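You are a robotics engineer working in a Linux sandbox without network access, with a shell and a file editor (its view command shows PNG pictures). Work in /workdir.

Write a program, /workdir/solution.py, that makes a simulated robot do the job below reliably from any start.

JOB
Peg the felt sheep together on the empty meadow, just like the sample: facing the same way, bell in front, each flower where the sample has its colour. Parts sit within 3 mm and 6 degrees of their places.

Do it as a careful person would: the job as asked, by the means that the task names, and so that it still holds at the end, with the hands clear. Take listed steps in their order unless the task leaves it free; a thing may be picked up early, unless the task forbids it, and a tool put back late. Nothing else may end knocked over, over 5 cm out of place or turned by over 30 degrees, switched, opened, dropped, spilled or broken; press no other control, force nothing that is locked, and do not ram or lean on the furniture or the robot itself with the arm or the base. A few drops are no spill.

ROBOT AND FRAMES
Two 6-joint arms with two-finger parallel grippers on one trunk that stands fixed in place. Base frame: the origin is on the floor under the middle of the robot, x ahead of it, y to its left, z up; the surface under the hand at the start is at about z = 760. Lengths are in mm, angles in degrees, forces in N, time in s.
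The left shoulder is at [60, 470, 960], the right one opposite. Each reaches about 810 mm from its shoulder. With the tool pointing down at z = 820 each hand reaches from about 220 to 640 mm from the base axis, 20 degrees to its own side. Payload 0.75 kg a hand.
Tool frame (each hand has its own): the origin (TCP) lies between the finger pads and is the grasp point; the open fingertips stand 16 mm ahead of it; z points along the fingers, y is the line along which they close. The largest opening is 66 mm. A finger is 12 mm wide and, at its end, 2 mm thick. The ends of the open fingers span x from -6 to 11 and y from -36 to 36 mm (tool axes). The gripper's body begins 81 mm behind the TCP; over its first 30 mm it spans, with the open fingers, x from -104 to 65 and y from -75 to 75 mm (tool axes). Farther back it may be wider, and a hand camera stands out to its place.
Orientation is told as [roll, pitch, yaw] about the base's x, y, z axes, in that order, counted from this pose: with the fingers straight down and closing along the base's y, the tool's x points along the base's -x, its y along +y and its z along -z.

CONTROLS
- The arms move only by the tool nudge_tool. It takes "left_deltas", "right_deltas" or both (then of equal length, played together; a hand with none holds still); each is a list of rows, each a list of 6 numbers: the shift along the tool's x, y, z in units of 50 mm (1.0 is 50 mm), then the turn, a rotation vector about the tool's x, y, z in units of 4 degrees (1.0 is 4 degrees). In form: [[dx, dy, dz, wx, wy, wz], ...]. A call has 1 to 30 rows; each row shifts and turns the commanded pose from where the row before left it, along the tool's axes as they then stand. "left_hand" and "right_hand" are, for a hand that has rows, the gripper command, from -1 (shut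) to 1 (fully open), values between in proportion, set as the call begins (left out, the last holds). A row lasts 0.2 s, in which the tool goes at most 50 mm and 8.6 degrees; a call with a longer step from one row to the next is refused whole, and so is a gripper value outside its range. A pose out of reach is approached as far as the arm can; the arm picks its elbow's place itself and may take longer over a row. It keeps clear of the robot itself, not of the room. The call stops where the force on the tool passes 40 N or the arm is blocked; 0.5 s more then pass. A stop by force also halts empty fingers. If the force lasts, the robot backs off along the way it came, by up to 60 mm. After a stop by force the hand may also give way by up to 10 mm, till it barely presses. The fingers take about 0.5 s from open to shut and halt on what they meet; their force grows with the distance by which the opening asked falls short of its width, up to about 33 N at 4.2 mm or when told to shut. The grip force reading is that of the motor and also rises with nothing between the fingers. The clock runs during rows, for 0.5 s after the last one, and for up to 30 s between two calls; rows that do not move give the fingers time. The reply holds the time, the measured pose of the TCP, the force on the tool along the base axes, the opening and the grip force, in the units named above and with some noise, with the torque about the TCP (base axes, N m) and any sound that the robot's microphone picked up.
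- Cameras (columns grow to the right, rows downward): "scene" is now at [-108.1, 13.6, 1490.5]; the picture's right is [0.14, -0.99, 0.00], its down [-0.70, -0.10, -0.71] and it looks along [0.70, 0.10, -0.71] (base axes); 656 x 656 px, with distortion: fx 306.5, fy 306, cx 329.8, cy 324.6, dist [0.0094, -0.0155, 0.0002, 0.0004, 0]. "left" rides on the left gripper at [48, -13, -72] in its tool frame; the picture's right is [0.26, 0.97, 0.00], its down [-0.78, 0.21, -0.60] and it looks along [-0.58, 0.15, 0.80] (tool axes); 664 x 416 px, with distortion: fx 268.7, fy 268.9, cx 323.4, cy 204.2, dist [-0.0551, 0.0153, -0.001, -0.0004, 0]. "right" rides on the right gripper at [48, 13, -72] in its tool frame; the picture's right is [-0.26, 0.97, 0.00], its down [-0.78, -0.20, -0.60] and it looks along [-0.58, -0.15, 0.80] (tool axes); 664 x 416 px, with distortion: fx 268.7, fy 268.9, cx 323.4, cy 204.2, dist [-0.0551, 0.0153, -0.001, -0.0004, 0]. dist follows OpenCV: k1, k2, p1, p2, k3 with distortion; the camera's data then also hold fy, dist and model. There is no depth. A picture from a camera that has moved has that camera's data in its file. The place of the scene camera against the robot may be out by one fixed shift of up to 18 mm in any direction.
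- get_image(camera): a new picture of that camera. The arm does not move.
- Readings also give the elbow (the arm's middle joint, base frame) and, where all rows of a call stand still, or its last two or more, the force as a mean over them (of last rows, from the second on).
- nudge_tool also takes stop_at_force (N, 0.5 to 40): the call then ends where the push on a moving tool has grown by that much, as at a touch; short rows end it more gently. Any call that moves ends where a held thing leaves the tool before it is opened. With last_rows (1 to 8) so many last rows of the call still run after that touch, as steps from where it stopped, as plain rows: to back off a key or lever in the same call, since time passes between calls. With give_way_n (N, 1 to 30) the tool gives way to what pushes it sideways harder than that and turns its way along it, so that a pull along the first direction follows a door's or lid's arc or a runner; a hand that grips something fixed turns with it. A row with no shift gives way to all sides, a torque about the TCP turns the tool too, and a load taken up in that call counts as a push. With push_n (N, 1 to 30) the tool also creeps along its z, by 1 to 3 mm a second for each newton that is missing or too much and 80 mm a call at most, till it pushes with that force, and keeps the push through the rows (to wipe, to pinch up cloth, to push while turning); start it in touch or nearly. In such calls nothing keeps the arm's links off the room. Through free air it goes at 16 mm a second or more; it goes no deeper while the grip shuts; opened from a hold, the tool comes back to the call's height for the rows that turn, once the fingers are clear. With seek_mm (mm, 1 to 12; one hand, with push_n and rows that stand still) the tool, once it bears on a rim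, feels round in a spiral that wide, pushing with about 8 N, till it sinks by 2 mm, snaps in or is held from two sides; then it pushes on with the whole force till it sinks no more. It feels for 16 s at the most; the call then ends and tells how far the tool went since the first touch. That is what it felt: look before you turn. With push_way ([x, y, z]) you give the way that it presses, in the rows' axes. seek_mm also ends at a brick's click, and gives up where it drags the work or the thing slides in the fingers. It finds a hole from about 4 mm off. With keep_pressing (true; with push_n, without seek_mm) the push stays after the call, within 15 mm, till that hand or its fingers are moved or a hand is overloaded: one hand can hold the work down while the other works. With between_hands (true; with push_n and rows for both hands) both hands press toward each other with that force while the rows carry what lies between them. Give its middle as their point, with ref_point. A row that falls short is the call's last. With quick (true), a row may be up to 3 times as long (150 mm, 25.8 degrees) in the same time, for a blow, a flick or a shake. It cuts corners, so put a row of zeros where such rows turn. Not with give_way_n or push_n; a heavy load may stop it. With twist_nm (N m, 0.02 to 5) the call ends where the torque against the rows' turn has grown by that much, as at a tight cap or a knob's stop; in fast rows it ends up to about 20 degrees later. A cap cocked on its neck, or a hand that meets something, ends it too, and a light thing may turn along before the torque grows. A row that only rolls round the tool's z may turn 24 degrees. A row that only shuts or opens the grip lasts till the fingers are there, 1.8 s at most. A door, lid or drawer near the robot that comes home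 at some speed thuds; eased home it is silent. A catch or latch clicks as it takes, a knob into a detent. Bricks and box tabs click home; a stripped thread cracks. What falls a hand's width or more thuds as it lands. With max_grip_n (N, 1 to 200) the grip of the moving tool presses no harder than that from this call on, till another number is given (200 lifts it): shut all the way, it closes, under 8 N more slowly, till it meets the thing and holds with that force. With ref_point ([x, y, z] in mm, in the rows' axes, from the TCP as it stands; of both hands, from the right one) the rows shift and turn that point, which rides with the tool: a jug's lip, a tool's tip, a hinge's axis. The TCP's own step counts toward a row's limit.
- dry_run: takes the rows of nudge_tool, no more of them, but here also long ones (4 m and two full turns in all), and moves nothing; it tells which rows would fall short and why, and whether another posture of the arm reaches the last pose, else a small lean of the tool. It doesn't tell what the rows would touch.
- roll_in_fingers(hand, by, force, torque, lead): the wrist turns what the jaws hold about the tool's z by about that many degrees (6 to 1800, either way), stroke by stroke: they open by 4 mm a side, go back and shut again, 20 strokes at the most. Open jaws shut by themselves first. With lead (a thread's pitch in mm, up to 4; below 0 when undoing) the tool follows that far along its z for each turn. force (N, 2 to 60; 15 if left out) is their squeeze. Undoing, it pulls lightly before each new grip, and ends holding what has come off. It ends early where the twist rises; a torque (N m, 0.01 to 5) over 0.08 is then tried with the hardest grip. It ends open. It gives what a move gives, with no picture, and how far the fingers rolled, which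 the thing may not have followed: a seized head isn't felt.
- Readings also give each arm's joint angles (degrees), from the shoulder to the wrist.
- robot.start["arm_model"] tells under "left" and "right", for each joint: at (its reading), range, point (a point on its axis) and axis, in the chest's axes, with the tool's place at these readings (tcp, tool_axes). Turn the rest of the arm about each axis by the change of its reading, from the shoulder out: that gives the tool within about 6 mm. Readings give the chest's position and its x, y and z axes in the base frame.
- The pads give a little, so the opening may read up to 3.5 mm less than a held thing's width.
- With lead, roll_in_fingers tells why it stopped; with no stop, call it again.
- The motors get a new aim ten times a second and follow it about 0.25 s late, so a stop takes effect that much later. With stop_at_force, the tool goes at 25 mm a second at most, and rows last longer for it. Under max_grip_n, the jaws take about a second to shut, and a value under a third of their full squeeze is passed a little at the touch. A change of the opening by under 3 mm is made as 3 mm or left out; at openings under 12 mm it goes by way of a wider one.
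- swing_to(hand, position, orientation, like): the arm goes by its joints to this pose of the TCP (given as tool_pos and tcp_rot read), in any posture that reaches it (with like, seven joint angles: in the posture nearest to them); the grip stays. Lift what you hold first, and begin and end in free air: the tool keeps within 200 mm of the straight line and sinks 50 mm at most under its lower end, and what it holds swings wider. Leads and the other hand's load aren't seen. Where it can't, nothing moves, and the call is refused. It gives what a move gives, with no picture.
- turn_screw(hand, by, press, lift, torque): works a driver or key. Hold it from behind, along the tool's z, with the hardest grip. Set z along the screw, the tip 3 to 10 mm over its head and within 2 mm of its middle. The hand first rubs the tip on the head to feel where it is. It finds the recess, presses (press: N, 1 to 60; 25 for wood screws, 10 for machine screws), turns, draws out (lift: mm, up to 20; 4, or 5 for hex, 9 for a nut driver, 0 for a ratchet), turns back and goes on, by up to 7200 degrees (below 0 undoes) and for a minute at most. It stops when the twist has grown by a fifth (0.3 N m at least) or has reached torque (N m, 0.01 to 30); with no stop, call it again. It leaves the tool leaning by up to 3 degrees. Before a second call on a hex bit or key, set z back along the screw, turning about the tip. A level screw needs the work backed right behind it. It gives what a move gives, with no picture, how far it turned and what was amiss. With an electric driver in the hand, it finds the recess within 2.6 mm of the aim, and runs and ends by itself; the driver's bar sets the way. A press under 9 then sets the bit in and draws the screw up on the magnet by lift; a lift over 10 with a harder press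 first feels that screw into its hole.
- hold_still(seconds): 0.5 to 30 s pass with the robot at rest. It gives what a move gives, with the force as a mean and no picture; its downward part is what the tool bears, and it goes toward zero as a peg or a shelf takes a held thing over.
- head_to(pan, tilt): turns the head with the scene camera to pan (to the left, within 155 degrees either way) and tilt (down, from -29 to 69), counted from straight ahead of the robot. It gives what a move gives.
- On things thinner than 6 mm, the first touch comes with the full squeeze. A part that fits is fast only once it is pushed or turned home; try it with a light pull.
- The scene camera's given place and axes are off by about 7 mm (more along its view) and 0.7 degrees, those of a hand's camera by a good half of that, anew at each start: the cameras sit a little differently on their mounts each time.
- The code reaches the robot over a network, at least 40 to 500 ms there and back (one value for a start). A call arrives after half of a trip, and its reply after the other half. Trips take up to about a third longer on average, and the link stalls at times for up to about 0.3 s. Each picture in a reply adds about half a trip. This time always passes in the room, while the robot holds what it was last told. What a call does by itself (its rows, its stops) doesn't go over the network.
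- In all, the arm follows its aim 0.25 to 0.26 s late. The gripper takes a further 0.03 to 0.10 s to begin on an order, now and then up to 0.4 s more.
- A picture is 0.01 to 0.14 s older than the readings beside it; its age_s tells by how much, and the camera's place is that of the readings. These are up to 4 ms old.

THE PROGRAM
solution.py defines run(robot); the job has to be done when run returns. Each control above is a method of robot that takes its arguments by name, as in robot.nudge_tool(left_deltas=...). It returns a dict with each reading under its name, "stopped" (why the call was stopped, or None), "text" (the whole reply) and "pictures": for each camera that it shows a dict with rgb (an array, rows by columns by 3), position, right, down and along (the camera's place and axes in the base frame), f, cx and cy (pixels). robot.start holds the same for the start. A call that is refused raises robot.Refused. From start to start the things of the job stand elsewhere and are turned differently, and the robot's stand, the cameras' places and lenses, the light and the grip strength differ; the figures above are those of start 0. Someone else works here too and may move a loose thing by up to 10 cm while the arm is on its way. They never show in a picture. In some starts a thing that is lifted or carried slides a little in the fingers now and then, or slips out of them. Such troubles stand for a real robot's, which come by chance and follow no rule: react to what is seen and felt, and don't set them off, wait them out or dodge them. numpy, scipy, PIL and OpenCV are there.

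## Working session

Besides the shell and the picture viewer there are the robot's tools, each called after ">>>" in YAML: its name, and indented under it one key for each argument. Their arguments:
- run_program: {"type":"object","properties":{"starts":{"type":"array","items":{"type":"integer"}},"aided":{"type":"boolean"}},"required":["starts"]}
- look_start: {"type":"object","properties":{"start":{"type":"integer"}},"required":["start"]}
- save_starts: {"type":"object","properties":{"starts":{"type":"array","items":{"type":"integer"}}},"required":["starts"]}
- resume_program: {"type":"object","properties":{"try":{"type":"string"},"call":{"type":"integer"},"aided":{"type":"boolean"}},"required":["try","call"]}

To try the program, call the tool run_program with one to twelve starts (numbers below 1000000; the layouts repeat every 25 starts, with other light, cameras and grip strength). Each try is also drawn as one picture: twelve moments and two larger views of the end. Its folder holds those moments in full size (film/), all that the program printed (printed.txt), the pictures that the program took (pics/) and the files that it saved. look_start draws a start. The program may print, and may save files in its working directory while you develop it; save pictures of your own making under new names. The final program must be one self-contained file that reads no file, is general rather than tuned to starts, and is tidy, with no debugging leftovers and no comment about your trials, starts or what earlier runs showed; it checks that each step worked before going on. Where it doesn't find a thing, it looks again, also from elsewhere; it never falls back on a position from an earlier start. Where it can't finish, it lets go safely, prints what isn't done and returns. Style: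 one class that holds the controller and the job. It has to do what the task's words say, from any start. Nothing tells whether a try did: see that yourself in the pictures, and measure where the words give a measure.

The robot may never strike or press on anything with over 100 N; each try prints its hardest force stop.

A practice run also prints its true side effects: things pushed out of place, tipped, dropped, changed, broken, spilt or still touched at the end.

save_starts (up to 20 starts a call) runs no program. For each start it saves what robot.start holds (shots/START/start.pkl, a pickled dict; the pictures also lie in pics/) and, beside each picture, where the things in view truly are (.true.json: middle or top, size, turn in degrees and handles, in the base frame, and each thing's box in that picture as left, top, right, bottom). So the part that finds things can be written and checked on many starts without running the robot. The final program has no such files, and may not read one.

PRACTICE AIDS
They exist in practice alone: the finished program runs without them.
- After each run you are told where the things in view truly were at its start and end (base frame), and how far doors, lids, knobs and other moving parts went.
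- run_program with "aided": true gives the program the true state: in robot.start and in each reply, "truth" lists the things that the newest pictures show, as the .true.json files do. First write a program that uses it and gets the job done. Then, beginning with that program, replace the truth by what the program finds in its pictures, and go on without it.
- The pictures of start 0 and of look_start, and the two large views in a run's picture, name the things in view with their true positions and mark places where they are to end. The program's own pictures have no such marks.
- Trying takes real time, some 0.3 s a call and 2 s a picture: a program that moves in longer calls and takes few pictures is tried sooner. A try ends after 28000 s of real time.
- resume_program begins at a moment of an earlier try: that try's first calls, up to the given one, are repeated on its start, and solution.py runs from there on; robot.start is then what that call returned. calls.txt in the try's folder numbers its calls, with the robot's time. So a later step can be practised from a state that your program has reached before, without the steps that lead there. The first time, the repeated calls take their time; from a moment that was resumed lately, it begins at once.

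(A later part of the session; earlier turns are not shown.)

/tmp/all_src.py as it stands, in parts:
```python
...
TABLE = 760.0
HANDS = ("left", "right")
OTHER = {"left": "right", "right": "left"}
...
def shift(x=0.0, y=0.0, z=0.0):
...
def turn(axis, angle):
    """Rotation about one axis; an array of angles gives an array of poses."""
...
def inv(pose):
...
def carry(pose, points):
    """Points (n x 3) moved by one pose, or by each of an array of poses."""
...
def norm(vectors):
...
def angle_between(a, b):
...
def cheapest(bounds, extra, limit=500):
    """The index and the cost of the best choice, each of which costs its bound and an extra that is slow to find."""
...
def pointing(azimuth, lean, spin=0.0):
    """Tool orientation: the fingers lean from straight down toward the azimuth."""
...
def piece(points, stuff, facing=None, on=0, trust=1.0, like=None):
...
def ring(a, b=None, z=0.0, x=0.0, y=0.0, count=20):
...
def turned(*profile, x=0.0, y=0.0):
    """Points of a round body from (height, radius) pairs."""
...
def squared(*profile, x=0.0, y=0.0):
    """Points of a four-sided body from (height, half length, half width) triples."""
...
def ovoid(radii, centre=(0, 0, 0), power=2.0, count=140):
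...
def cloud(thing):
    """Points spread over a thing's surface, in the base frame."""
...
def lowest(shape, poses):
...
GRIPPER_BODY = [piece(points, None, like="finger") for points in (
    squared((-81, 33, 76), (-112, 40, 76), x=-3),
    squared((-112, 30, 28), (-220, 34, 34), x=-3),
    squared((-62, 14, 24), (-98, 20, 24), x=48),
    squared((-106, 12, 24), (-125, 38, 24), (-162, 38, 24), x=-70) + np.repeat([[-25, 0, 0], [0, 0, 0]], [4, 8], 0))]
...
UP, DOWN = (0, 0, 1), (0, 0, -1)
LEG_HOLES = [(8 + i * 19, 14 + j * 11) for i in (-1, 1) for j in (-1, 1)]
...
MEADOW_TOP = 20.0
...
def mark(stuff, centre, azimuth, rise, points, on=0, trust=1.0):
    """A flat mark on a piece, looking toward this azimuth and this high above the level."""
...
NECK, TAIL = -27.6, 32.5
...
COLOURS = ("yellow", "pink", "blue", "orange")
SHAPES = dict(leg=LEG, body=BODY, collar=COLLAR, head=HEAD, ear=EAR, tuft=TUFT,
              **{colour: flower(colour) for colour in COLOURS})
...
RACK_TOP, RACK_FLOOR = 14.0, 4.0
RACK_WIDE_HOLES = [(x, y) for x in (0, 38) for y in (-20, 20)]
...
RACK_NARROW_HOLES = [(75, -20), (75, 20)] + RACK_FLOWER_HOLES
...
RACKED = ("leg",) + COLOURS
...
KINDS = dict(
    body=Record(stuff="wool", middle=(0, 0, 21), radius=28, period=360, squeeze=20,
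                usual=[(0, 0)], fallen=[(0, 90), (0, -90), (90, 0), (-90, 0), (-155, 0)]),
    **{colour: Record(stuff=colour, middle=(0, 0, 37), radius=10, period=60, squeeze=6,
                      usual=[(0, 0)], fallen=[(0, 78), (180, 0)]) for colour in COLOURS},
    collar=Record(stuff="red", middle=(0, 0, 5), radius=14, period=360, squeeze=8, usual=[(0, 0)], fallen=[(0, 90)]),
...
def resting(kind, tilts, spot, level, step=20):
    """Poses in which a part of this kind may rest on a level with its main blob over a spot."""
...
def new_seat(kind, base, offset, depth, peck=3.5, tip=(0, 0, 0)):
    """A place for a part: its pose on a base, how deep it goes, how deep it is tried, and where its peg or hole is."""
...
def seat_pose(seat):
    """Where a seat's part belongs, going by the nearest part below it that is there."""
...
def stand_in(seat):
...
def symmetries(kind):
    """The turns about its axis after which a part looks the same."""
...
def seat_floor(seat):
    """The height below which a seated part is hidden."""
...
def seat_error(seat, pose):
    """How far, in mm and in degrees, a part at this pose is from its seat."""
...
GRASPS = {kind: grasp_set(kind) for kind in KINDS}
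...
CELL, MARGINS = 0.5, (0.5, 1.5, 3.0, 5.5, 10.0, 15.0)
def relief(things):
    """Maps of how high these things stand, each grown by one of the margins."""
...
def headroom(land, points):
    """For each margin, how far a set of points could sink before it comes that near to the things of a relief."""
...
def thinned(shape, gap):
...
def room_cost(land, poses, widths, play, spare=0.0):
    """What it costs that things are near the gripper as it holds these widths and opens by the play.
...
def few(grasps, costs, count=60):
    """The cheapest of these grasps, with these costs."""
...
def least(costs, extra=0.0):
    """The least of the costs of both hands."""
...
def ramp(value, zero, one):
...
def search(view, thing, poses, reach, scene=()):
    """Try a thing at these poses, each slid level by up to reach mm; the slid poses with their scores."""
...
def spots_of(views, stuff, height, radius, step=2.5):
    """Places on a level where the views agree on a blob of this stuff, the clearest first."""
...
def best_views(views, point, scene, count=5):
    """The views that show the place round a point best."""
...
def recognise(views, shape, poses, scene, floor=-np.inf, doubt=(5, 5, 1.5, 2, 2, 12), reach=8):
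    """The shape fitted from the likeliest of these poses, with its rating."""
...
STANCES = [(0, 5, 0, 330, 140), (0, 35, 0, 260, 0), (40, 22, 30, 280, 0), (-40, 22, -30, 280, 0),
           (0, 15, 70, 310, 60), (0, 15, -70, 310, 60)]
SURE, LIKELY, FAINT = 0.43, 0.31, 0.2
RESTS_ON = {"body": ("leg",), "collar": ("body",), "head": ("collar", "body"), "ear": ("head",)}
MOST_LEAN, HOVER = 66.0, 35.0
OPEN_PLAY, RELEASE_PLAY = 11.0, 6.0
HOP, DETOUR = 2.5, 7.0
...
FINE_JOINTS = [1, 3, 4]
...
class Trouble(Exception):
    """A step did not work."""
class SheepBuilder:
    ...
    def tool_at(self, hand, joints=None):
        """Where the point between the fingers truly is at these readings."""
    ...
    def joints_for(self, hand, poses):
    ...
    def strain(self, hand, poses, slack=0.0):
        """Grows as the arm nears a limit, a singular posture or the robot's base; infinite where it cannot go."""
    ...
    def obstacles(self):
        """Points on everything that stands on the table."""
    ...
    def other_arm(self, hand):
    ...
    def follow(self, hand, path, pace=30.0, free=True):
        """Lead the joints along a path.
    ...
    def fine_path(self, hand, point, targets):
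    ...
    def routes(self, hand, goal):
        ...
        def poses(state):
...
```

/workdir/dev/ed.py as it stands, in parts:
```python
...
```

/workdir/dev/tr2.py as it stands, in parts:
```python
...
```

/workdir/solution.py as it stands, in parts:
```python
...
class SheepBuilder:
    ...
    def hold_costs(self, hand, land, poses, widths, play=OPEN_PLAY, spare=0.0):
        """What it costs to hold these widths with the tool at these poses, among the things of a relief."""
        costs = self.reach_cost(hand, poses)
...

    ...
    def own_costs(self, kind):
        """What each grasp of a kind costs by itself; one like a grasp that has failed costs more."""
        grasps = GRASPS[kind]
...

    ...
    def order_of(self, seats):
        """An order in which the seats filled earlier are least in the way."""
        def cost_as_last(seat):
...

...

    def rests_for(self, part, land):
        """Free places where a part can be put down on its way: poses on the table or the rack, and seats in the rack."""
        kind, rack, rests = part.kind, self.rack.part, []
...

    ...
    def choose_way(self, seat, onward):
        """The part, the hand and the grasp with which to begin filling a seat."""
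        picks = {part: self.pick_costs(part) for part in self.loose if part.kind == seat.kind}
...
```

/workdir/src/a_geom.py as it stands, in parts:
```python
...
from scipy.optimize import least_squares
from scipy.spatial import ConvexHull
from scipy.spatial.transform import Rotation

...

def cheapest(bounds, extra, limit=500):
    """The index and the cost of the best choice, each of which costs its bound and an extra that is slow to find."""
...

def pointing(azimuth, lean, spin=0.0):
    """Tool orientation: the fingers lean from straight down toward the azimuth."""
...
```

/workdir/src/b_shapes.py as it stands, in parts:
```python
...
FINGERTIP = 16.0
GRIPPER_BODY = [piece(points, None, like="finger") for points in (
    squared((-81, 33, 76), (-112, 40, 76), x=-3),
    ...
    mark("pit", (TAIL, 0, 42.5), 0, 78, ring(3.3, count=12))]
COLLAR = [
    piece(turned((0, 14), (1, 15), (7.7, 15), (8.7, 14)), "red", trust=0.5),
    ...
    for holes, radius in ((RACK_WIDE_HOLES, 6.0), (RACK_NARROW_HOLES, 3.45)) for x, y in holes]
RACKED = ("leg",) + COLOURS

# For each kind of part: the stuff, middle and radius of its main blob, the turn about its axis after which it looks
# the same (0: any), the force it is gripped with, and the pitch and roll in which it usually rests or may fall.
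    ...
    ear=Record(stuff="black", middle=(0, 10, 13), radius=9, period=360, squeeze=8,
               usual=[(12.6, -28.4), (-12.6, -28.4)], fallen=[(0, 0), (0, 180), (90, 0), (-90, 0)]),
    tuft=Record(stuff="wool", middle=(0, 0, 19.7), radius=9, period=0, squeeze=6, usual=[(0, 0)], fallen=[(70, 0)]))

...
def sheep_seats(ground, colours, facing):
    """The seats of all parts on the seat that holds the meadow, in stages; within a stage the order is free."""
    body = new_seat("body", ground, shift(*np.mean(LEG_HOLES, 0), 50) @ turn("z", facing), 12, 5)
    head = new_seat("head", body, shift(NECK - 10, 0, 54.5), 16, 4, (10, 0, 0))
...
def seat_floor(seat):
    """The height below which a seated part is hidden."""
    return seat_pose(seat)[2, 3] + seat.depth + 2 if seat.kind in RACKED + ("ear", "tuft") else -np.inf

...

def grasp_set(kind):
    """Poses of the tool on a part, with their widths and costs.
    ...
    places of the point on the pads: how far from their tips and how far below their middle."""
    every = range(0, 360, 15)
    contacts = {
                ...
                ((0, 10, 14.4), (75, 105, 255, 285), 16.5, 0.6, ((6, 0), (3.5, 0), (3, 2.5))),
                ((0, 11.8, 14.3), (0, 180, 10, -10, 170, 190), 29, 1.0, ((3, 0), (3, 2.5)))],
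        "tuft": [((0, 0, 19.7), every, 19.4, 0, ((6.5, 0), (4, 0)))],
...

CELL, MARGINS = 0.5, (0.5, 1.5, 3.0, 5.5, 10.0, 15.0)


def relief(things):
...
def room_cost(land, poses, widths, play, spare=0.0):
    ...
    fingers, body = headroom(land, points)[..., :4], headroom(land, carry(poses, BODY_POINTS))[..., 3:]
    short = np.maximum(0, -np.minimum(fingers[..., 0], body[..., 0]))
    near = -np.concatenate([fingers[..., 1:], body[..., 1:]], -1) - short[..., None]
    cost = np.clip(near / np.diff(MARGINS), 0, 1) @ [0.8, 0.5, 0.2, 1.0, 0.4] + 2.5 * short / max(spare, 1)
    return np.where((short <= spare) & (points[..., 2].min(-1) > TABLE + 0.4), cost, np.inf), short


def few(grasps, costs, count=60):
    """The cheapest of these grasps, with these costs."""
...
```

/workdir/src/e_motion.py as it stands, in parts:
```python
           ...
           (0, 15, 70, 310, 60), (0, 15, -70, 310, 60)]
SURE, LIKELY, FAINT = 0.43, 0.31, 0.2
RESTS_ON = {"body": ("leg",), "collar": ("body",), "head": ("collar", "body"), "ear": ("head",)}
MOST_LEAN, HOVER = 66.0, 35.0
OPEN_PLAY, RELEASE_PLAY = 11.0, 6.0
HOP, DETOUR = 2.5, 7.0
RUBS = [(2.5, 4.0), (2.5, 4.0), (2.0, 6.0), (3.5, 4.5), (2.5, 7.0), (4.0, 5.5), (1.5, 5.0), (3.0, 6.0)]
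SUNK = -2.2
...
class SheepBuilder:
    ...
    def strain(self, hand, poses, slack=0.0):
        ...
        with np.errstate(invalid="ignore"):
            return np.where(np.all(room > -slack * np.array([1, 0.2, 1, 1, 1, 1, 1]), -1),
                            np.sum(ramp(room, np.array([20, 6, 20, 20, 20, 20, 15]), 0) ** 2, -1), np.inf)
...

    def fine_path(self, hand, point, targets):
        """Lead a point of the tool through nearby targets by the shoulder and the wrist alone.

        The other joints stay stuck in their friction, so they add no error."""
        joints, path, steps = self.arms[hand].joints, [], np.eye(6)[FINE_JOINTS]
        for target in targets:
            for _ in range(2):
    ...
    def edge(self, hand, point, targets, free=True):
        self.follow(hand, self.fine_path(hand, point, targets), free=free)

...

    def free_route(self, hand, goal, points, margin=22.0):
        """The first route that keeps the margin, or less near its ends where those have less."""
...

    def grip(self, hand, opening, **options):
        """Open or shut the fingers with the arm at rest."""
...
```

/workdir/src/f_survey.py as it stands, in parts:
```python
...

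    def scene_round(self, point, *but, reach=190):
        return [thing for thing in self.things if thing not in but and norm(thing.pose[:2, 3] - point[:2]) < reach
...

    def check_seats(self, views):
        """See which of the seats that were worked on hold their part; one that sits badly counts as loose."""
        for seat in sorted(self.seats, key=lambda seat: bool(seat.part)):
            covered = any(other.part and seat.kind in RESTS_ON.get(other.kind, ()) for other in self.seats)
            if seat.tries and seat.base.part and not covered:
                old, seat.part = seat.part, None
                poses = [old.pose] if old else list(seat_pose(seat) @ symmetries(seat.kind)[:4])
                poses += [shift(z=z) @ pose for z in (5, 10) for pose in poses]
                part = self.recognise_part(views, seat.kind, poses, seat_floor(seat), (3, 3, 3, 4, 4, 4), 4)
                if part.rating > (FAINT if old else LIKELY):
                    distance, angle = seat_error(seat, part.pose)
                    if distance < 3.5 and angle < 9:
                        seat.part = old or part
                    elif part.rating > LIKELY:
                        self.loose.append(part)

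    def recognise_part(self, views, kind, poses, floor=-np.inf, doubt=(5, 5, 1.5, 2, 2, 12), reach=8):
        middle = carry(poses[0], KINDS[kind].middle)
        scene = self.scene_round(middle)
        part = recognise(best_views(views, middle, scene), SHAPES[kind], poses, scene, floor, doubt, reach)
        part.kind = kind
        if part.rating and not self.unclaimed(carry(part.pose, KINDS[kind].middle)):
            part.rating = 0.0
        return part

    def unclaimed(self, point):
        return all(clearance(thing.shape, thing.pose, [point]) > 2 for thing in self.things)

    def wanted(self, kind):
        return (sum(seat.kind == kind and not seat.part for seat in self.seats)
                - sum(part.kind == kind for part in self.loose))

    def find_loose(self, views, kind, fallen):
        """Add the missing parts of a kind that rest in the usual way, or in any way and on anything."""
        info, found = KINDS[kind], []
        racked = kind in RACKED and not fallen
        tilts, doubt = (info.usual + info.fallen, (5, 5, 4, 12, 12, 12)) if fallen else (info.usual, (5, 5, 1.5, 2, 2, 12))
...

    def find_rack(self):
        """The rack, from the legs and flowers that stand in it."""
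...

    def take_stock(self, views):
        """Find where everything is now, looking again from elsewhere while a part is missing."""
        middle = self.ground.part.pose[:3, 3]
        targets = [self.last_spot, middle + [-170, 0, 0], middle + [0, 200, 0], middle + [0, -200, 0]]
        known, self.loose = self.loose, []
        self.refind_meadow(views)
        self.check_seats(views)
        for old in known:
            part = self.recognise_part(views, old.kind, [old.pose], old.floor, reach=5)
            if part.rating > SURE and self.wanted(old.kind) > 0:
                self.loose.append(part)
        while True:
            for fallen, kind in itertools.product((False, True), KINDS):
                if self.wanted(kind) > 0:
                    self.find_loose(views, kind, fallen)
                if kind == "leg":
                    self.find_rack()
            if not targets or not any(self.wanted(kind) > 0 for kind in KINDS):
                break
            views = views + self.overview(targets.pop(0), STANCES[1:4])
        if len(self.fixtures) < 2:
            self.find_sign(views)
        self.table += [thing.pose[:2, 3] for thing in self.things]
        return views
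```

```bash
cd /workdir && python3 - <<'EOF'
import glob,re,collections
D=collections.defaultdict(list);S=collections.defaultdict(list)
for f in sorted(glob.glob('runs/01[789]*/notes.txt')):
    for l in open(f):
        m=re.search(r' pick (\w+)',l)
        if m: k=m[1];k='flower' if k in('pink','blue','yellow','orange') else k
        m=re.search(r'meas m (\S+) n (\d+).*hand',l)
        if m: D[k].append(float(m[1]))
        m=re.search(r'spot r (\S+)',l)
        if m: S[k].append(float(m[1]))
for k in D: print(k,sorted(D[k])[:12],len(D[k]),'| spot',sorted(S[k])[:8])
EOF
sed -n '/c573\] SEAT/,/c650/p' runs/019_start2/notes.txt | grep -v "edge\|view" | cut -c1-150 | head -20;  python3 dev/tr2.py 019_start2 ear 520 600 | cut -c1-110 | head -30
```

```text
flower [0.68, 0.68, 0.7, 0.7, 0.71, 0.71, 0.71, 0.72, 0.72, 0.72, 0.72, 0.73] 250 | spot [0.5, 0.52, 0.63, 0.64, 0.71, 0.71, 0.71, 0.73]
leg [0.52, 0.52, 0.55, 0.61, 0.62, 0.63, 0.64, 0.65, 0.66, 0.67, 0.67, 0.68] 239 | spot [0.25, 0.25, 0.27, 0.29, 0.3, 0.32, 0.34, 0.34]
body [0.45, 0.46, 0.46, 0.5, 0.52, 0.54, 0.55, 0.55, 0.58, 0.59, 0.61, 0.65] 14 | spot [0.53, 0.57, 0.58, 0.59, 0.6, 0.63, 0.65, 0.65]
tuft [0.48, 0.49, 0.56, 0.59, 0.63, 0.64, 0.68, 0.69, 0.69, 0.88, 0.9, 0.94] 12 | spot [0.36, 0.4, 0.47, 0.48, 0.48, 0.54, 0.55, 0.55]
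collar [0.92, 0.92, 0.93, 0.94, 0.95, 0.96, 0.96, 0.97, 0.97] 9 | spot [0.87, 0.9, 0.91, 0.91, 0.92, 0.92, 0.93, 0.93]
head [0.72, 0.77, 0.79, 0.79, 0.79, 0.81, 0.82, 0.82, 0.83] 9 | spot [0.53, 0.61, 0.67, 0.68, 0.71, 0.72]
ear [0.1, 0.11, 0.15, 0.48, 0.52, 0.53, 0.57, 0.59, 0.59, 0.6, 0.62, 0.66] 19 | spot [0.21, 0.22, 0.32, 0.39, 0.52, 0.52, 0.52, 0.53]
[t1301 c573] SEAT ear 12 try 2
[t1301 c573]  pick ear right lean 40/22 w 21.2 cost 6.0  [387. -88. 758.]
  spot r 0.22 m 0.34 n 88 [-0.2  1.1 -0.6  2.2  2.  -4. ]
  spot r 0.21 m 0.30 n 115 [-1.6  0.1 -1.2  0.6  0.5 -1.3]
[t1334 c585]   grip 14.6 7.4 F [3.0, 4.6, 3.7] q [ 57.  50.  67. -14.  73. -43.]
  hold [ 0.2 -0.1 -0.   0.   0.7 -1.1] 14.5
  onward 2.1 None
[t1368 c596]   meas m 0.10 n 85 seat [ 0.1 -0.2  1.9  0.3  0.3  0.1] hand [-0.6 -0.4 -0.9  0.   1.3 -0.6] rel [ 0.3 -1.1  5.1 -0.3  0.9  1. ]
[t1374 c600]   meas m 0.11 n 80 seat [0.  0.2 0.2 0.2 0.2 0.1] hand [-0.  -0.1 -0.1  0.5  1.6 -1. ] rel [ 0.4  1.   3.9 -0.2  0.7  1.8]
   RUB ear (2.5, 4.0) calls 1 [-0.2  0.  -4.6] F [0.6, -0.1, -1.0] sag [ 0.1 -1.1 -1.   0.1 -0.1  0.1]
[t1380 c605]   meas m 0.15 n 73 seat [-0.3 -0.4 -0.4 -0.2  0.1  0. ] hand [ 0.4 -0.2  0.1 -0.2  1.2 -0.2] rel [-0.6 -0.8 -4.1 -1.4  1.4  2.1]
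[t1392 c612]   meas m 0.03 n 94 seat [0.  0.  0.6 0.1 0.2 0.1] rel [0.7 0.2 0.1 0.2 0.2 0.5]
  DONE ear [0.7 0.6] m 0.03
TROUBLE the ear part does not sit well
the ear part does not sit well; looking again
[t1392 c612] LETGO {'left': (66.0, False), 'right': (66.0, False)}
[t1530 c650] STOCK ############... [('ear', 0.41)] missing []
523 ear [355.0, -92.0, 765.0] yaw 129.0 tilt 32 [747.0, 782.0]
524 ear [356.0, -90.0, 782.0] yaw 129.0 tilt 33 [764.0, 799.0]
525 ear [357.0, -90.0, 800.0] yaw 129.0 tilt 34 [782.0, 817.0]
527 ear [376.0, -79.0, 766.0] yaw 63.0 tilt 72 [755.0, 777.0]
579 ear [377.0, -78.0, 768.0] yaw 53.0 tilt 60 [756.0, 780.0]
580 ear [378.0, -78.0, 769.0] yaw 50.0 tilt 53 [756.0, 782.0]
581 ear [377.0, -79.0, 769.0] yaw 50.0 tilt 53 [756.0, 782.0]
582 ear [372.0, -83.0, 766.0] yaw 53.0 tilt 72 [755.0, 777.0]
585 ear [380.0, -89.0, 771.0] yaw -165.0 tilt 160 [759.0, 783.0]
586 ear [377.0, -91.0, 779.0] yaw -165.0 tilt 159 [766.0, 791.0]
587 ear [373.0, -94.0, 785.0] yaw -165.0 tilt 158 [773.0, 797.0]
588 ear [373.0, -95.0, 786.0] yaw -165.0 tilt 158 [773.0, 798.0]
589 ear [454.0, -49.0, 973.0] yaw 136.0 tilt 135 [954.0, 992.0]
590 ear [606.0, -56.0, 977.0] yaw -16.0 tilt 128 [962.0, 992.0]
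591 ear [607.0, -57.0, 936.0] yaw -14.0 tilt 131 [921.0, 951.0]
592 ear [609.0, -55.0, 924.0] yaw -15.0 tilt 130 [909.0, 939.0]
593 ear [609.0, -55.0, 923.0] yaw -15.0 tilt 130 [908.0, 938.0]
597 ear [606.0, -55.0, 917.0] yaw -14.0 tilt 132 [902.0, 932.0]
598 ear [611.0, -56.0, 922.0] yaw -15.0 tilt 131 [907.0, 937.0]
599 ear [611.0, -56.0, 922.0] yaw -14.0 tilt 131 [907.0, 937.0]
```

```bash
cd /workdir && grep -H -i "moved$\|not where\|missed\|was stopped" runs/01[3-9]*/notes.txt | cut -c1-200 | sort | uniq -c | head -40; python3 - <<'EOF'
import glob,re,collections
S=collections.defaultdict(list)
for f in sorted(glob.glob('/workdir/runs/01[789]*/notes.txt')):
    for l in open(f):
        m=re.search(r' pick (\w+)',l)
        if m: k=m[1];k='flower' if k in('pink','blue','yellow','orange') else k
        m=re.search(r'spot r (\S+) m (\S+)',l)
        if m: S[k].append(float(m[2]))
for k in S: print(k,sorted(S[k])[:8])
EOF
ls runs/019_start0; cat runs/019_start2/printed.txt | tail -5
```

```text
      1 runs/015_start0/notes.txt:TROUBLE the leg part is not where it should be
      1 runs/015_start0/notes.txt:the leg part is not where it should be; looking again
      2 runs/015_start2/notes.txt:TROUBLE the leg part is not where it should be
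      2 runs/015_start2/notes.txt:the leg part is not where it should be; looking again
      3 runs/015_start5/notes.txt:TROUBLE the fingers missed the orange part
      1 runs/015_start5/notes.txt:TROUBLE the left arm was stopped: stopped in row 3 (left hand): the arm was blocked (arm near the robot's body); the commanded pose is now the measured one
      1 runs/015_start5/notes.txt:TROUBLE the left arm was stopped: stopped in row 8 (left hand): the force on the tool passed its limit at 40 N (the readings are from after the stop); the commanded pose is n
      3 runs/015_start5/notes.txt:TROUBLE the orange part is not where it should be
      3 runs/015_start5/notes.txt:the fingers missed the orange part; looking again
      1 runs/015_start5/notes.txt:the left arm was stopped: stopped in row 3 (left hand): the arm was blocked (arm near the robot's body); the commanded pose is now the measured one; looking again
      1 runs/015_start5/notes.txt:the left arm was stopped: stopped in row 8 (left hand): the force on the tool passed its limit at 40 N (the readings are from after the stop); the commanded pose is now the m
      3 runs/015_start5/notes.txt:the orange part is not where it should be; looking again
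      1 runs/015_start6/notes.txt:TROUBLE the left arm was stopped: stopped in row 8 (left hand): the force on the tool passed its limit at 40 N (the readings are from after the stop); the commanded pose is n
      1 runs/015_start6/notes.txt:the left arm was stopped: stopped in row 8 (left hand): the force on the tool passed its limit at 40 N (the readings are from after the stop); the commanded pose is now the m
      1 runs/019_start2/notes.txt:TROUBLE the right arm was stopped: stopped in row 9 (right hand): the held thing left the tool; the commanded pose is now the measured one
      1 runs/019_start2/notes.txt:the right arm was stopped: stopped in row 9 (right hand): the held thing left the tool; the commanded pose is now the measured one; looking again
flower [0.69, 0.74, 0.79, 0.87, 0.92, 0.95, 0.96, 0.96]
leg [0.48, 0.49, 0.53, 0.54, 0.57, 0.57, 0.62, 0.62]
body [0.65, 0.73, 0.79, 0.79, 0.83, 0.86, 0.89, 0.89]
tuft [0.56, 0.58, 0.63, 0.68, 0.76, 0.79, 0.97, 1.0]
collar [0.97, 0.97, 0.97, 0.98, 0.98, 0.99, 1.0, 1.0]
head [0.72, 0.75, 0.81, 0.84, 0.84, 0.88]
ear [0.3, 0.34, 0.47, 0.54, 0.68, 0.69, 0.71, 0.71]
calls.txt
extra.pkl
film
film.png
log.pkl
notes.txt
pics
printed.txt
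solution.py
states.pkl
```

```bash
cd /workdir && cat > dev/mv.py <<'EOF'
import glob,pickle,sys,json,numpy as np
for f in sorted(glob.glob(f'/workdir/runs/{sys.argv[1]}*/log.pkl')):
    try: L=pickle.load(open(f,'rb'))
    except Exception as e: continue
    run=f.split('/')[-2];known={};out=[]
    for k,(t,r) in enumerate(L):
        if t=='nudge_tool': last=r
        for x in r.get('truth') or []:
            c=np.array(x['centre']);K=known.setdefault(x['name'],[])
            if not any(np.linalg.norm(c-o)<12 for o in K):
                if k>3 and min(np.linalg.norm(c-last[h+'_tool_pos']) for h in('left','right'))>110: out.append((k+1,x['name'].split()[-1],c.round().tolist()))
                K.append(c)
    print(run,len(L),out[:6])
EOF
python3 dev/mv.py '01[3-9]' | cut -c1-260
```

```text
013_start0 36 []
013_start1 35 []
013_start10 35 []
013_start11 36 []
013_start2 35 []
013_start3 36 []
013_start4 36 [(5, 'block', [431.0, 47.0, 767.0])]
013_start5 36 []
013_start6 35 []
013_start7 36 []
013_start8 35 []
013_start9 35 []
014_start0 33 []
014_start2 33 []
014_start5 33 []
014_start6 32 []
015_start0 850 []
015_start2 510 []
015_start5 404 [(400, 'leg', [294.0, 0.0, 792.0]), (401, 'leg', [254.0, -40.0, 792.0]), (402, 'leg', [236.0, -6.0, 792.0]), (402, 'leg', [241.0, -44.0, 792.0]), (402, 'leg', [281.0, -39.0, 792.0]), (402, 'flower', [252.0, -123.0, 785.0])]
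015_start6 758 [(572, 'leg', [601.0, -4.0, 795.0]), (588, 'leg', [615.0, -17.0, 794.0]), (590, 'base', [591.0, -4.0, 770.0]), (590, 'flower', [625.0, 40.0, 787.0]), (590, 'flower', [587.0, 39.0, 787.0]), (590, 'flower', [556.0, 16.0, 788.0])]
016_start2 298 []
016_start5 298 []
017_start0 333 []
017_start11 344 []
017_start2 357 []
017_start4 211 [(9, 'block', [431.0, 47.0, 767.0]), (137, 'tuft', [548.0, 70.0, 773.0])]
017_start5 326 []
017_start6 327 []
019_start0 701 []
019_start11 489 []
019_start2 727 [(607, 'ear', [706.0, -104.0, 770.0])]
019_start4 309 [(9, 'block', [431.0, 47.0, 767.0])]
019_start5 674 [(629, 'leg', [196.0, 8.0, 765.0])]
019_start6 693 []
```

```bash
cd /workdir && cp -r src /tmp/src_022 && cat > src/g_plan.py <<'EOF'

    # ------------------------------------------------------------ choosing grasps
    # Tables of costs have one row for each hand and one column for each grasp.

    def reach_cost(self, hand, poses):
        """What it costs to hold the tool at these poses and a little above them; a stretched arm is less steady."""
        costs, lean = np.full(len(poses), np.inf), angle_between(poses[:, :3, 2], np.array(DOWN))
        fair = np.flatnonzero(lean < MOST_LEAN)
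        fair = fair[lowest(GRIPPER_BODY, poses[fair]) > TABLE + 5]
        costs[fair] = self.strain(hand, poses[fair]) + (lean[fair] / 50) ** 2 + ramp(lean[fair], 58, MOST_LEAN)
        fair = np.isfinite(costs)
        costs[fair] += (0.5 * self.strain(hand, shift(z=HOVER) @ poses[fair])
                        + 3 * ramp(self.joints_for(hand, poses[fair])[:, 2], 65, 25) ** 2)
        return costs

    def hold_costs(self, land, poses, widths, play=OPEN_PLAY, spare=0.0):
        """What it costs to hold these widths with the tool at these poses, among the things of a relief."""
        costs = np.array([self.reach_cost(hand, poses) for hand in HANDS])
        fair = np.isfinite(costs).any(0)
        if fair.any():
            costs[:, fair] += room_cost(land, poses[fair], np.broadcast_to(widths, fair.shape)[fair], play, spare)[0]
        return costs

    def seat_costs(self, land, seat, grasps):
        """What it costs to fill a seat with these grasps, for each of the part's symmetries."""
        tools = (seat_pose(seat) @ symmetries(seat.kind)[:, None] @ grasps.pose).reshape(-1, 4, 4)
        keys = tools.reshape(-1, 16) @ np.sqrt(np.arange(2, 18))
        _, first, same = np.unique(keys.round(5), return_index=True, return_inverse=True)
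        count = len(grasps.width)
        costs = self.hold_costs(land, tools[first], grasps.width[first % count], RELEASE_PLAY, seat.depth - seat.peck)
        return costs[:, same].reshape(2, -1, count)

    def onward_costs(self, seat, things):
        """What it costs to fill a seat among these things."""
        return self.seat_costs(relief(things), seat, GRASPS[seat.kind]).min(1)

    def own_costs(self, kind):
        """What each grasp of a kind costs by itself; one like a grasp that has failed costs more."""
        grasps = GRASPS[kind]
        return grasps.cost + sum(1.5 * ramp(norm((grasps.pose - pose)[:, :3, 1:3].reshape(-1, 6)), 0.6, 0.2)
                                 for failed, pose in self.failures if failed == kind)

    def pick_costs(self, part, also=()):
        """What it costs to take a part."""
        land, grasps = relief(self.without(part) + list(also)), GRASPS[part.kind]
        return self.hold_costs(land, part.pose @ grasps.pose, grasps.width) + self.own_costs(part.kind)

    def order_of(self, seats):
        """An order in which the seats filled earlier are least in the way."""
        def cost_as_last(seat):
            costs = self.onward_costs(seat, self.built + [stand_in(other) for other in seats if other is not seat])
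            return np.min(costs + GRASPS[seat.kind].cost) + 0.5 * (seat.kind in COLOURS)

        seats, order = list(seats), []
        while len(seats) > 1:
            order.insert(0, min(seats, key=cost_as_last))
            seats.remove(order[0])
        return seats + order

    def free_spots(self, things, count=8):
        """Places on the table, well apart, that are far from these things and near the robot."""
        table = ConvexHull(self.table).equations
        grid = np.stack(np.meshgrid(np.arange(240, 660, 15), np.arange(-330, 330, 15)), -1).reshape(-1, 2)
        grid = grid[(grid @ table[:, :2].T + table[:, 2]).max(1) < -5]
        room = KDTree(np.concatenate([cloud(thing)[:, :2] for thing in things])).query(grid)[0]
        spots = []
        for spot in grid[np.argsort(0.1 * norm(grid - [360, 0]) - np.minimum(room, 60))]:
            if all(norm(spot - other) > 65 for other in spots):
                spots.append(spot)
        return [np.r_[spot, TABLE] for spot in spots[:count]]

    def rests_for(self, part, things, land):
        """Free places where a part can be put down on its way: poses on the table or the rack, and seats in the rack."""
        kind, info, rack, rests = part.kind, KINDS[part.kind], self.rack.part, []
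        spots, points = self.free_spots(things), thinned(SHAPES[kind], 12)
        if rack and kind in ("body", "head", "collar"):
            spots += list(carry(rack.pose, [(x, 0, RACK_TOP) for x in (19, 78, 138)]))
        for tilts, step, cost in ((info.usual * (kind not in PEGGED), 15, 0.0),
                                  (info.fallen * (part.upset or kind == "tuft"), 20, 2.0)):
            for spot in spots:
                rests += [Record(pose=pose, seat=None, cost=cost) for pose in resting(kind, tilts, spot, spot[2], step)
                          if headroom(land, carry(pose, points))[MARGINS.index(10)] > -10.5]
        holes = RACK_WIDE_HOLES if kind in ("leg", "ear") else RACK_NARROW_HOLES if kind in PEGGED else []
        for hole, yaw in itertools.product(holes if rack else (), range(0, info.period or 15, 15)):
            seat = new_seat(kind, self.rack, shift(*hole, RACK_FLOOR + (kind == "ear")) @ turn("z", yaw), 9)
            if all(norm(thing.pose[:2, 3] - seat_pose(seat)[:2, 3]) > 30 for thing in self.loose if thing is not part):
                rests.append(Record(pose=seat_pose(seat), seat=seat, cost=1.0))
        return rests

    def detours(self, part, onward, hop=HOP, also=()):
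        """The rests for a part, what it costs to get on from each, and the costs of going by way of the best one.

        The way from a rest may lead over further rests; each time the part is put down costs a hop."""
        things, grasps, own = self.without(part) + list(also), GRASPS[part.kind], self.own_costs(part.kind)
        land = relief(things)
        rests = self.rests_for(part, things, land)
        holds = np.array([self.seat_costs(land, rest.seat, grasps).min(1) if rest.seat and part.kind != "ear" else
                          self.hold_costs(land, shift(z=-0.6) @ rest.pose @ grasps.pose, grasps.width)
                          for rest in rests]).reshape(-1, *onward.shape)
        costs = np.full(onward.shape, np.inf)
        for _ in range(3):
            values = (holds + own + np.minimum(onward, costs)).min((1, 2)) + [hop + rest.cost for rest in rests]
            costs = (holds + values[:, None, None]).min(0, initial=np.inf)
        return Record(land=land, rests=rests, values=values, costs=costs)

    def best_rest(self, hand, detours, spare=REST_SPARE):
        """The best place to put down the part in the fingers."""
        part, best = self.arms[hand].holds, Record(cost=np.inf)
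        for rest, value in zip(detours.rests, np.minimum(detours.values, 30)):
            turns = symmetries(part.kind) if part.kind in PEGGED else np.eye(4)[None]
            tools = rest.pose @ turns @ inv(part.in_hand)
            costs = self.hold_costs(detours.land, tools, part.width, RELEASE_PLAY, spare)[HANDS.index(hand)] + value
            if costs.min() < best.cost:
                best = Record(cost=costs.min(), rest=rest, symmetry=turns[np.argmin(costs)], land=detours.land)
        return best

    def choose_way(self, seat, onward):
        """The part, the hand and the grasp with which to begin filling a seat."""
        picks = {part: self.pick_costs(part) for part in self.loose if part.kind == seat.kind}
        hop, ideal = hop_cost(seat), np.min(onward + GRASPS[seat.kind].cost)
        best = min((best_way(part, costs + onward) for part, costs in picks.items()),
                   key=lambda way: way.cost, default=Record(cost=np.inf))
        for part in sorted(picks, key=lambda part: picks[part].min())[:2]:
            if best.cost > hop + 1 + picks[part].min() + ideal:
                detours = self.detours(part, onward, hop)
                best = min(best, best_way(part, picks[part] + detours.costs, detours), key=lambda way: way.cost)
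        return best

    def held_way(self, hand, seat, onward, detours):
        """How the part in the fingers goes on: into its seat, or to a rest, with one of its symmetries."""
        part = self.arms[hand].holds
        hold = Record(pose=inv(part.in_hand)[None], width=np.array([part.width]))
        costs = self.seat_costs(relief(self.things), seat, hold)[HANDS.index(hand), :, 0]
        way = Record(cost=costs.min(), rest=None, symmetry=symmetries(part.kind)[np.argmin(costs)])
        if way.cost > hop_cost(seat) + 3 + np.min(onward + GRASPS[part.kind].cost):
            detours = detours or self.detours(part, onward, hop_cost(seat))
            way = min(way, self.best_rest(hand, detours), key=lambda way: way.cost)
        return way
EOF
python3 - <<'EOF'
exec(open('/workdir/dev/ed.py').read())
sub(A,"from scipy.spatial import ConvexHull\n","from scipy.spatial import ConvexHull, KDTree\n")
between(A,"def cheapest(","def pointing(","")
between(B,"def few(",None,'''def hop_cost(seat):
    """What it costs to put a part down on its way; the more, the more often that has been done for this seat."""
    return HOP + max(seat.tries - 2, 0)


def best_way(part, costs, detours=None):
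    """The hand and the grasp that cost least."""
    hand, k = np.unravel_index(np.argmin(costs), costs.shape)
    grasps = GRASPS[part.kind]
    return Record(part=part, hand=HANDS[hand], pose=grasps.pose[k], point=grasps.point[k], width=grasps.width[k],
                  cost=costs[hand, k], detours=detours)
''')
sub(B,'''    short = np.maximum(0, -np.minimum(fingers[..., 0], body[..., 0]))
''','''    short = -np.minimum(np.minimum(fingers[..., 0], body[..., 0]), np.minimum(points[..., 2].min(-1) - TABLE - 0.4, 0))
''')
sub(B,"np.where((short <= spare) & (points[..., 2].min(-1) > TABLE + 0.4), cost, np.inf)","np.where(short <= spare, cost, np.inf)")
sub(B,'RACKED = ("leg",) + COLOURS\n','RACKED = ("leg",) + COLOURS\nPEGGED = RACKED + ("tuft",)\n')
sub(B,'seat.kind in RACKED + ("ear", "tuft")','seat.kind in PEGGED + ("ear",)')
sub(B,"fallen=[(0, 0), (0, 180), (90, 0), (-90, 0)]),\n    tuft","fallen=[(73, 0), (-73, 0), (180, 0)]),\n    tuft")
sub(B,"29, 1.0, ((3, 0), (3, 2.5)))]","29, 1.0, ((3, 0), (3, 2.5), (3, -2.5)))]")
sub(B,"shift(*np.mean(LEG_HOLES, 0), 50)","shift(*np.mean(LEG_HOLES, 0), 50.7)")
between(B,"BODY = [","COLLAR = [",'''BODY, STANDING_BODY = ([
    piece(ovoid((44.1, 27.6, 22.2), (0, 0, 21.2), 3.9, 200), "wool", trust=0.15),
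    piece(squared((46, 4.4, 4.4), (69.6, 4.4, 4.4), (70.5, 3.8, 3.8), x=NECK), "peg", trust=peg_trust),
    piece(turned((40, 14), (46, 14), x=NECK), None, like="wool"),
    mark("pit", (TAIL, 0, 42.5), 0, 78, ring(3.3, count=12))] for peg_trust in (0.25, 1.0))
''')
sub(B,'CELL, MARGINS = 0.5, (0.5, 1.5, 3.0, 5.5, 10.0, 15.0)\n','CELL, MARGINS = 0.5, (0.5, 1.5, 3.0, 5.5, 10.0, 15.0)\nHOP = 2.5\n')

sub(E,"OPEN_PLAY, RELEASE_PLAY = 11.0, 6.0\nHOP, DETOUR = 2.5, 7.0\n","OPEN_PLAY, RELEASE_PLAY, REST_SPARE = 11.0, 6.0, 3.0\n")
sub(E,"np.array([1, 0.2, 1, 1, 1, 1, 1])","np.array([1, 0.2, 3, 1, 1, 1, 1])")
between(E,"    def free_route(","    def grip(",'''    def free_route(self, hand, goal, points, give=0.0, margin=22.0):
        """The first route that keeps the margin, or less near its ends where those have less.

        If none does, the one that falls least short of it, by no more than the give."""
        ends, best = [self.arms[hand].joints, goal], None
        rooms = [self.room(hand, end, points, margin) - 3 for end in ends]
        for path in self.routes(hand, goal):
            spots, short = self.tool_at(hand, path)[:, :3, 3], 0.0
            needed = np.min([room + 0.1 * norm(spots - self.tool_at(hand, end)[:3, 3])
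                             for room, end in zip(rooms, ends)] + [np.full(len(path), margin)], 0)
            for joints, need in zip(path, needed):
                short = max(short, need - self.room(hand, joints, points, margin))
                if short > give:
                    break
            else:
                best, give = path, short
                if not short:
                    break
        return best

    def travel(self, hand, pose):
        """Go to a pose through free air; the other arm makes way if it must and its hand is empty."""
        if not np.isfinite(self.strain(hand, pose, 4)):
            raise Trouble(f"the {hand} arm cannot reach")
        goal, other, path = self.joints_for(hand, pose), self.other_arm(hand), None
        if self.room(hand, goal, other) > 20:
            path = self.free_route(hand, goal, np.r_[self.obstacles(), other], 2.0)
        if path is None and not self.arms[OTHER[hand]].holds:
            self.park(OTHER[hand])
            path = self.free_route(hand, goal, self.obstacles(), 10.0)
        if path is None:
            raise Trouble(f"the {hand} arm has no free way")
        self.follow(hand, path, 45.0)

    def park(self, hand):
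        side = 1 if hand == "left" else -1
        goal = self.joints_for(hand, shift(330, 350 * side, 1030) @ pointing(-25 * side, 10))
        if np.abs(goal - self.arms[hand].joints).max() > 4:
            self.follow(hand, self.free_route(hand, goal, np.r_[self.obstacles(), self.other_arm(hand)], np.inf), 45.0)

''')
sub(E,'''    def fine_path(self, hand, point, targets):
''','''    def fine_path(self, hand, point, targets, joints):
''')
sub(E,"        joints, path, steps = self.arms[hand].joints, [], np.eye(6)[FINE_JOINTS]\n","        path, steps = [], np.eye(6)[FINE_JOINTS]\n")
sub(E,"self.fine_path(hand, point, targets), free=free","self.fine_path(hand, point, targets, self.arms[hand].joints), free=free")
EOF
grep -n "without\|def things" src/*.py | head
```

```text
src/f_survey.py:108:    def things(self):
src/g_plan.py:45:        land, grasps = relief(self.without(part) + list(also)), GRASPS[part.kind]
src/g_plan.py:94:        things, grasps, own = self.without(part) + list(also), GRASPS[part.kind], self.own_costs(part.kind)Traceback (most recent call last):
  File "<stdin>", line 25, in <module>
  File "<string>", line 4, in between
AssertionError: ('/workdir/src/b_shapes.py', 'BODY = [', 2)
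```

```bash
cd /workdir && python3 - <<'EOF'
exec(open('/workdir/dev/ed.py').read())
between(B,"\nBODY = [","COLLAR = [",'''
BODY, STANDING_BODY = ([
    piece(ovoid((44.1, 27.6, 22.2), (0, 0, 21.2), 3.9, 200), "wool", trust=0.15),
    piece(squared((46, 4.4, 4.4), (69.6, 4.4, 4.4), (70.5, 3.8, 3.8), x=NECK), "peg", trust=peg_trust),
    piece(turned((40, 14), (46, 14), x=NECK), None, like="wool"),
    mark("pit", (TAIL, 0, 42.5), 0, 78, ring(3.3, count=12))] for peg_trust in (0.25, 1.0))
''')
sub(B,'CELL, MARGINS = 0.5, (0.5, 1.5, 3.0, 5.5, 10.0, 15.0)\n','CELL, MARGINS = 0.5, (0.5, 1.5, 3.0, 5.5, 10.0, 15.0)\nHOP = 2.5\n')

sub(E,"OPEN_PLAY, RELEASE_PLAY = 11.0, 6.0\nHOP, DETOUR = 2.5, 7.0\n","OPEN_PLAY, RELEASE_PLAY, REST_SPARE = 11.0, 6.0, 3.0\n")
sub(E,"np.array([1, 0.2, 1, 1, 1, 1, 1])","np.array([1, 0.2, 3, 1, 1, 1, 1])")
between(E,"    def free_route(","    def grip(",'''    def free_route(self, hand, goal, points, give=0.0, margin=22.0):
        """The first route that keeps the margin, or less near its ends where those have less.

        If none does, the one that falls least short of it, by no more than the give."""
        ends, best = [self.arms[hand].joints, goal], None
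        rooms = [self.room(hand, end, points, margin) - 3 for end in ends]
        for path in self.routes(hand, goal):
            spots, short = self.tool_at(hand, path)[:, :3, 3], 0.0
            needed = np.min([room + 0.1 * norm(spots - self.tool_at(hand, end)[:3, 3])
                             for room, end in zip(rooms, ends)] + [np.full(len(path), margin)], 0)
            for joints, need in zip(path, needed):
                short = max(short, need - self.room(hand, joints, points, margin))
                if short > give:
                    break
            else:
                best, give = path, short
                if not short:
                    break
        return best

    def travel(self, hand, pose):
        """Go to a pose through free air; the other arm makes way if it must and its hand is empty."""
        if not np.isfinite(self.strain(hand, pose, 4)):
            raise Trouble(f"the {hand} arm cannot reach")
        goal, other, path = self.joints_for(hand, pose), self.other_arm(hand), None
        if self.room(hand, goal, other) > 20:
            path = self.free_route(hand, goal, np.r_[self.obstacles(), other], 2.0)
        if path is None and not self.arms[OTHER[hand]].holds:
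            self.park(OTHER[hand])
            path = self.free_route(hand, goal, self.obstacles(), 10.0)
        if path is None:
            raise Trouble(f"the {hand} arm has no free way")
        self.follow(hand, path, 45.0)

    def park(self, hand):
        side = 1 if hand == "left" else -1
        goal = self.joints_for(hand, shift(330, 350 * side, 1030) @ pointing(-25 * side, 10))
        if np.abs(goal - self.arms[hand].joints).max() > 4:
            self.follow(hand, self.free_route(hand, goal, np.r_[self.obstacles(), self.other_arm(hand)], np.inf), 45.0)

''')
sub(E,'''    def fine_path(self, hand, point, targets):
''','''    def fine_path(self, hand, point, targets, joints):
''')
sub(E,"        joints, path, steps = self.arms[hand].joints, [], np.eye(6)[FINE_JOINTS]\n","        path, steps = [], np.eye(6)[FINE_JOINTS]\n")
sub(E,"self.fine_path(hand, point, targets), free=free","self.fine_path(hand, point, targets, self.arms[hand].joints), free=free")
sub(G,"range(0, info.period or 15, 15)","range(0, 360, 15)")
sub(G,'''np.array([self.seat_costs(land, rest.seat, grasps).min(1) if rest.seat and part.kind != "ear" else
                          self.hold_costs(''','''np.array([self.hold_costs(''')

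# survey
sub(F,'''    def scene_round(''','''    def without(self, part):
        return [thing for thing in self.things if thing is not part]

    def scene_round(''')
between(F,"    def check_seats(","    def unclaimed(",'''    def check_seats(self, views):
        """See which of the seats that were worked on hold their part; one that sits badly counts as loose.

        A part that was once seen to sit well keeps its seat unless it is clearly seen to have left it.
        Gives the seats whose part cannot be made out."""
        unseen = []
        for seat in sorted(self.seats, key=lambda seat: bool(seat.part)):
            covered = any(other.part and seat.kind in RESTS_ON.get(other.kind, ()) for other in self.seats)
            if seat.tries and seat.base.part and not covered:
                old, seat.part = seat.part, None
                poses = [old.pose] if old else list(seat_pose(seat) @ symmetries(seat.kind)[:4])
                poses += [shift(z=z) @ pose for z in (5, 10) for pose in poses]
                part = self.recognise_part(views, seat.kind, poses, seat_floor(seat), (3, 3, 3, 4, 4, 4), 4)
                if part.rating < (SURE if old else LIKELY):
                    seat.part = old
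                    unseen += [seat] * (bool(old) and part.rating < LIKELY)
                elif sits_well(seat, part.pose, 1.6 if old else 1.2):
                    seat.part = old or part
                else:
                    self.loose.append(part)
        return unseen

    def recognise_part(self, views, kind, poses, floor=-np.inf, doubt=(5, 5, 1.5, 2, 2, 12), reach=8):
        """A part fitted from the likeliest of these poses; if it seems to rest on a level, it is laid exactly on it."""
        middle = carry(poses[0], KINDS[kind].middle)
        scene = self.scene_round(middle)
        part = recognise(best_views(views, middle, scene), SHAPES[kind], poses, scene, floor, doubt, reach)
        if part.rating:
            middle = carry(part.pose, KINDS[kind].middle)
            gap = lowest(part.shape, part.pose) - self.level_at(middle)
            part.pose = shift(z=-gap * (abs(gap) < 5)) @ part.pose
            part.kind, part.upset = kind, bool(part.pose[2, 2] < 0.7)
            part.rating *= self.unclaimed(middle)
        return part

''')
between(F,"    def find_loose(","    def find_rack(",'''    def find_loose(self, views, kind, fallen, count, enough=LIKELY):
        """Add up to so many parts of a kind that rest in the usual way, or in any way and on anything."""
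        info, found, full = KINDS[kind], [], len(self.loose) + count
        racked = kind in RACKED and not fallen
        tilts, doubt = (info.usual + info.fallen, (5, 5, 4, 12, 12, 12)) if fallen else (info.usual, (5, 5, 1.5, 2, 2, 12))
        heights = np.unique([round(carry(resting(kind, [tilt], np.zeros(2), 0, 360)[0], info.middle)[2] / 8) * 8
                             for tilt in tilts])
        for level, height in itertools.product((TABLE, TABLE + RACK_TOP, TABLE + MEADOW_TOP) if fallen else
                                               (TABLE + RACK_FLOOR * racked,), heights):
            spots = [spot for spot in spots_of(views, info.stuff, level + height, info.radius)
                     if self.unclaimed(spot) and (not fallen or self.level_at(spot) == level)]
            for spot in spots[:count + 3]:
                if len(self.loose) < full:
                    poses = [pose for pose in resting(kind, tilts, spot, level)
                             if abs(carry(pose, info.middle)[2] - spot[2]) < 6]
                    part = self.recognise_part(views, kind, poses, TABLE + RACK_TOP + 2 if racked else -np.inf,
                                               doubt, info.radius)
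                    (self.loose if part.rating > (CERTAIN if fallen else SURE) else found).append(part)
        for part in sorted(found, key=lambda part: -part.rating):
            if len(self.loose) < full and part.rating > enough and self.unclaimed(carry(part.pose, info.middle)):
                self.loose.append(part)
        return len(self.loose) == full

''')
between(F,"    def take_stock(",None,'''    def take_stock(self, views):
        """Find where everything is now, looking again from elsewhere while a part is missing."""
        middle = self.ground.part.pose[:3, 3]
        targets = [self.last_spot, middle + [-170, 0, 0], middle + [0, 200, 0], middle + [0, -200, 0]]
        known, self.loose = self.loose, []
        self.refind_meadow(views)
        unseen = self.check_seats(views)
        for old in known:
            part = self.recognise_part(views, old.kind, [old.pose], old.floor, reach=5)
            if part.rating > SURE and self.wanted(old.kind) > 0:
                self.loose.append(part)
        while True:
            for fallen, kind in itertools.product((False, True), KINDS):
                if self.wanted(kind) > 0:
                    self.find_loose(views, kind, fallen, self.wanted(kind), SURE if targets and self.started else LIKELY)
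                if kind == "leg":
                    self.find_rack()
            if not targets or not any(self.wanted(kind) > 0 for kind in KINDS):
                break
            views = views + self.overview(targets.pop(0), STANCES[1:4])
        for seat in unseen:
            if self.find_loose(views, seat.kind, True, 1, CERTAIN):
                seat.part = None
        if len(self.fixtures) < 2:
            self.find_sign(views)
        self.table += [thing.pose[:2, 3] for thing in self.things]
''')
sub(E,"SURE, LIKELY, FAINT = 0.43, 0.31, 0.2","CERTAIN, SURE, LIKELY, FAINT = 0.52, 0.43, 0.31, 0.2")
sub(B,'''def grasp_set(kind):''','''def sits_well(seat, pose, leeway=1.0):
    """Whether a part at this pose is in its seat, as far as pictures tell; an ear has play in its slot."""
    distance, angle = seat_error(seat, pose)
    return distance < 3.5 * leeway and angle < (13 if seat.kind == "ear" else 9) * leeway


def grasp_set(kind):''')
EOF
```

```text
(no output)
```

```bash
cd /workdir && python3 - <<'EOF'
import glob,re,collections
S=collections.defaultdict(list)
for f in sorted(glob.glob('/workdir/runs/01[789]*/notes.txt')):
    L=open(f).read().split('\n')
    for i,l in enumerate(L):
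        if 'DONE' in l:
            k=l.split()[1];k='flower' if k in('pink','blue','yellow','orange') else k
            e=[x for x in L[i-4:i] if 'edge' in x][-1];z=float(e.split('[')[1].split(']')[0].split()[2]);dz=float(e.split('dz')[1].split()[0])
            S[k].append((z,dz,float(l.split()[-1])))
for k in S: print(k,' '.join(f'{z}/{dz}'+('!'*(m<.4)) for z,dz,m in sorted(S[k])))
EOF
```

```text
flower -0.1/-9.3 0.5/-8.6 0.7/-8.3 0.7/-7.1 0.9/-9.3 1.0/-8.4 1.0/-7.0 1.1/-8.4 1.3/-7.7 1.4/-3.9 1.4/-2.8 1.5/-8.8 1.5/-8.1 1.7/-9.1 2.2/-10.2 2.2/-9.0 2.3/-8.4 2.5/-9.2 2.8/-9.1 3.6/-8.4 4.2/-8.7 5.6/-9.6 11.7/-9.7!
leg 0.4/-5.1 0.9/-5.6 1.1/-5.2 1.2/-10.0 1.2/-4.8 1.4/-8.8 1.5/-6.7 1.5/-3.8 1.5/-2.9 1.6/-4.5 1.8/-8.7 1.8/-8.0 2.1/-3.4 2.2/-7.1 2.4/-9.4 2.5/-7.4 2.5/-5.3 2.6/-9.4 2.7/-8.3 3.1/-9.0 3.7/-7.4 4.1/-7.5 5.2/-5.0 6.1/-8.7 6.4/-4.4! 7.7/-8.9
body 2.2/-6.1 2.4/-6.1 9.9/-7.8!
tuft -2.1/-1.7 -0.7/-3.3 0.4/-4.8 1.0/-3.9
collar 0.8/-18.9 0.8/-17.0 1.3/-17.5
head 0.3/-4.9 2.7/-9.5 3.1/-11.7
ear 0.5/-2.1! 0.6/-1.2 0.6/-1.2 1.9/-2.4 4.4/-3.4
```

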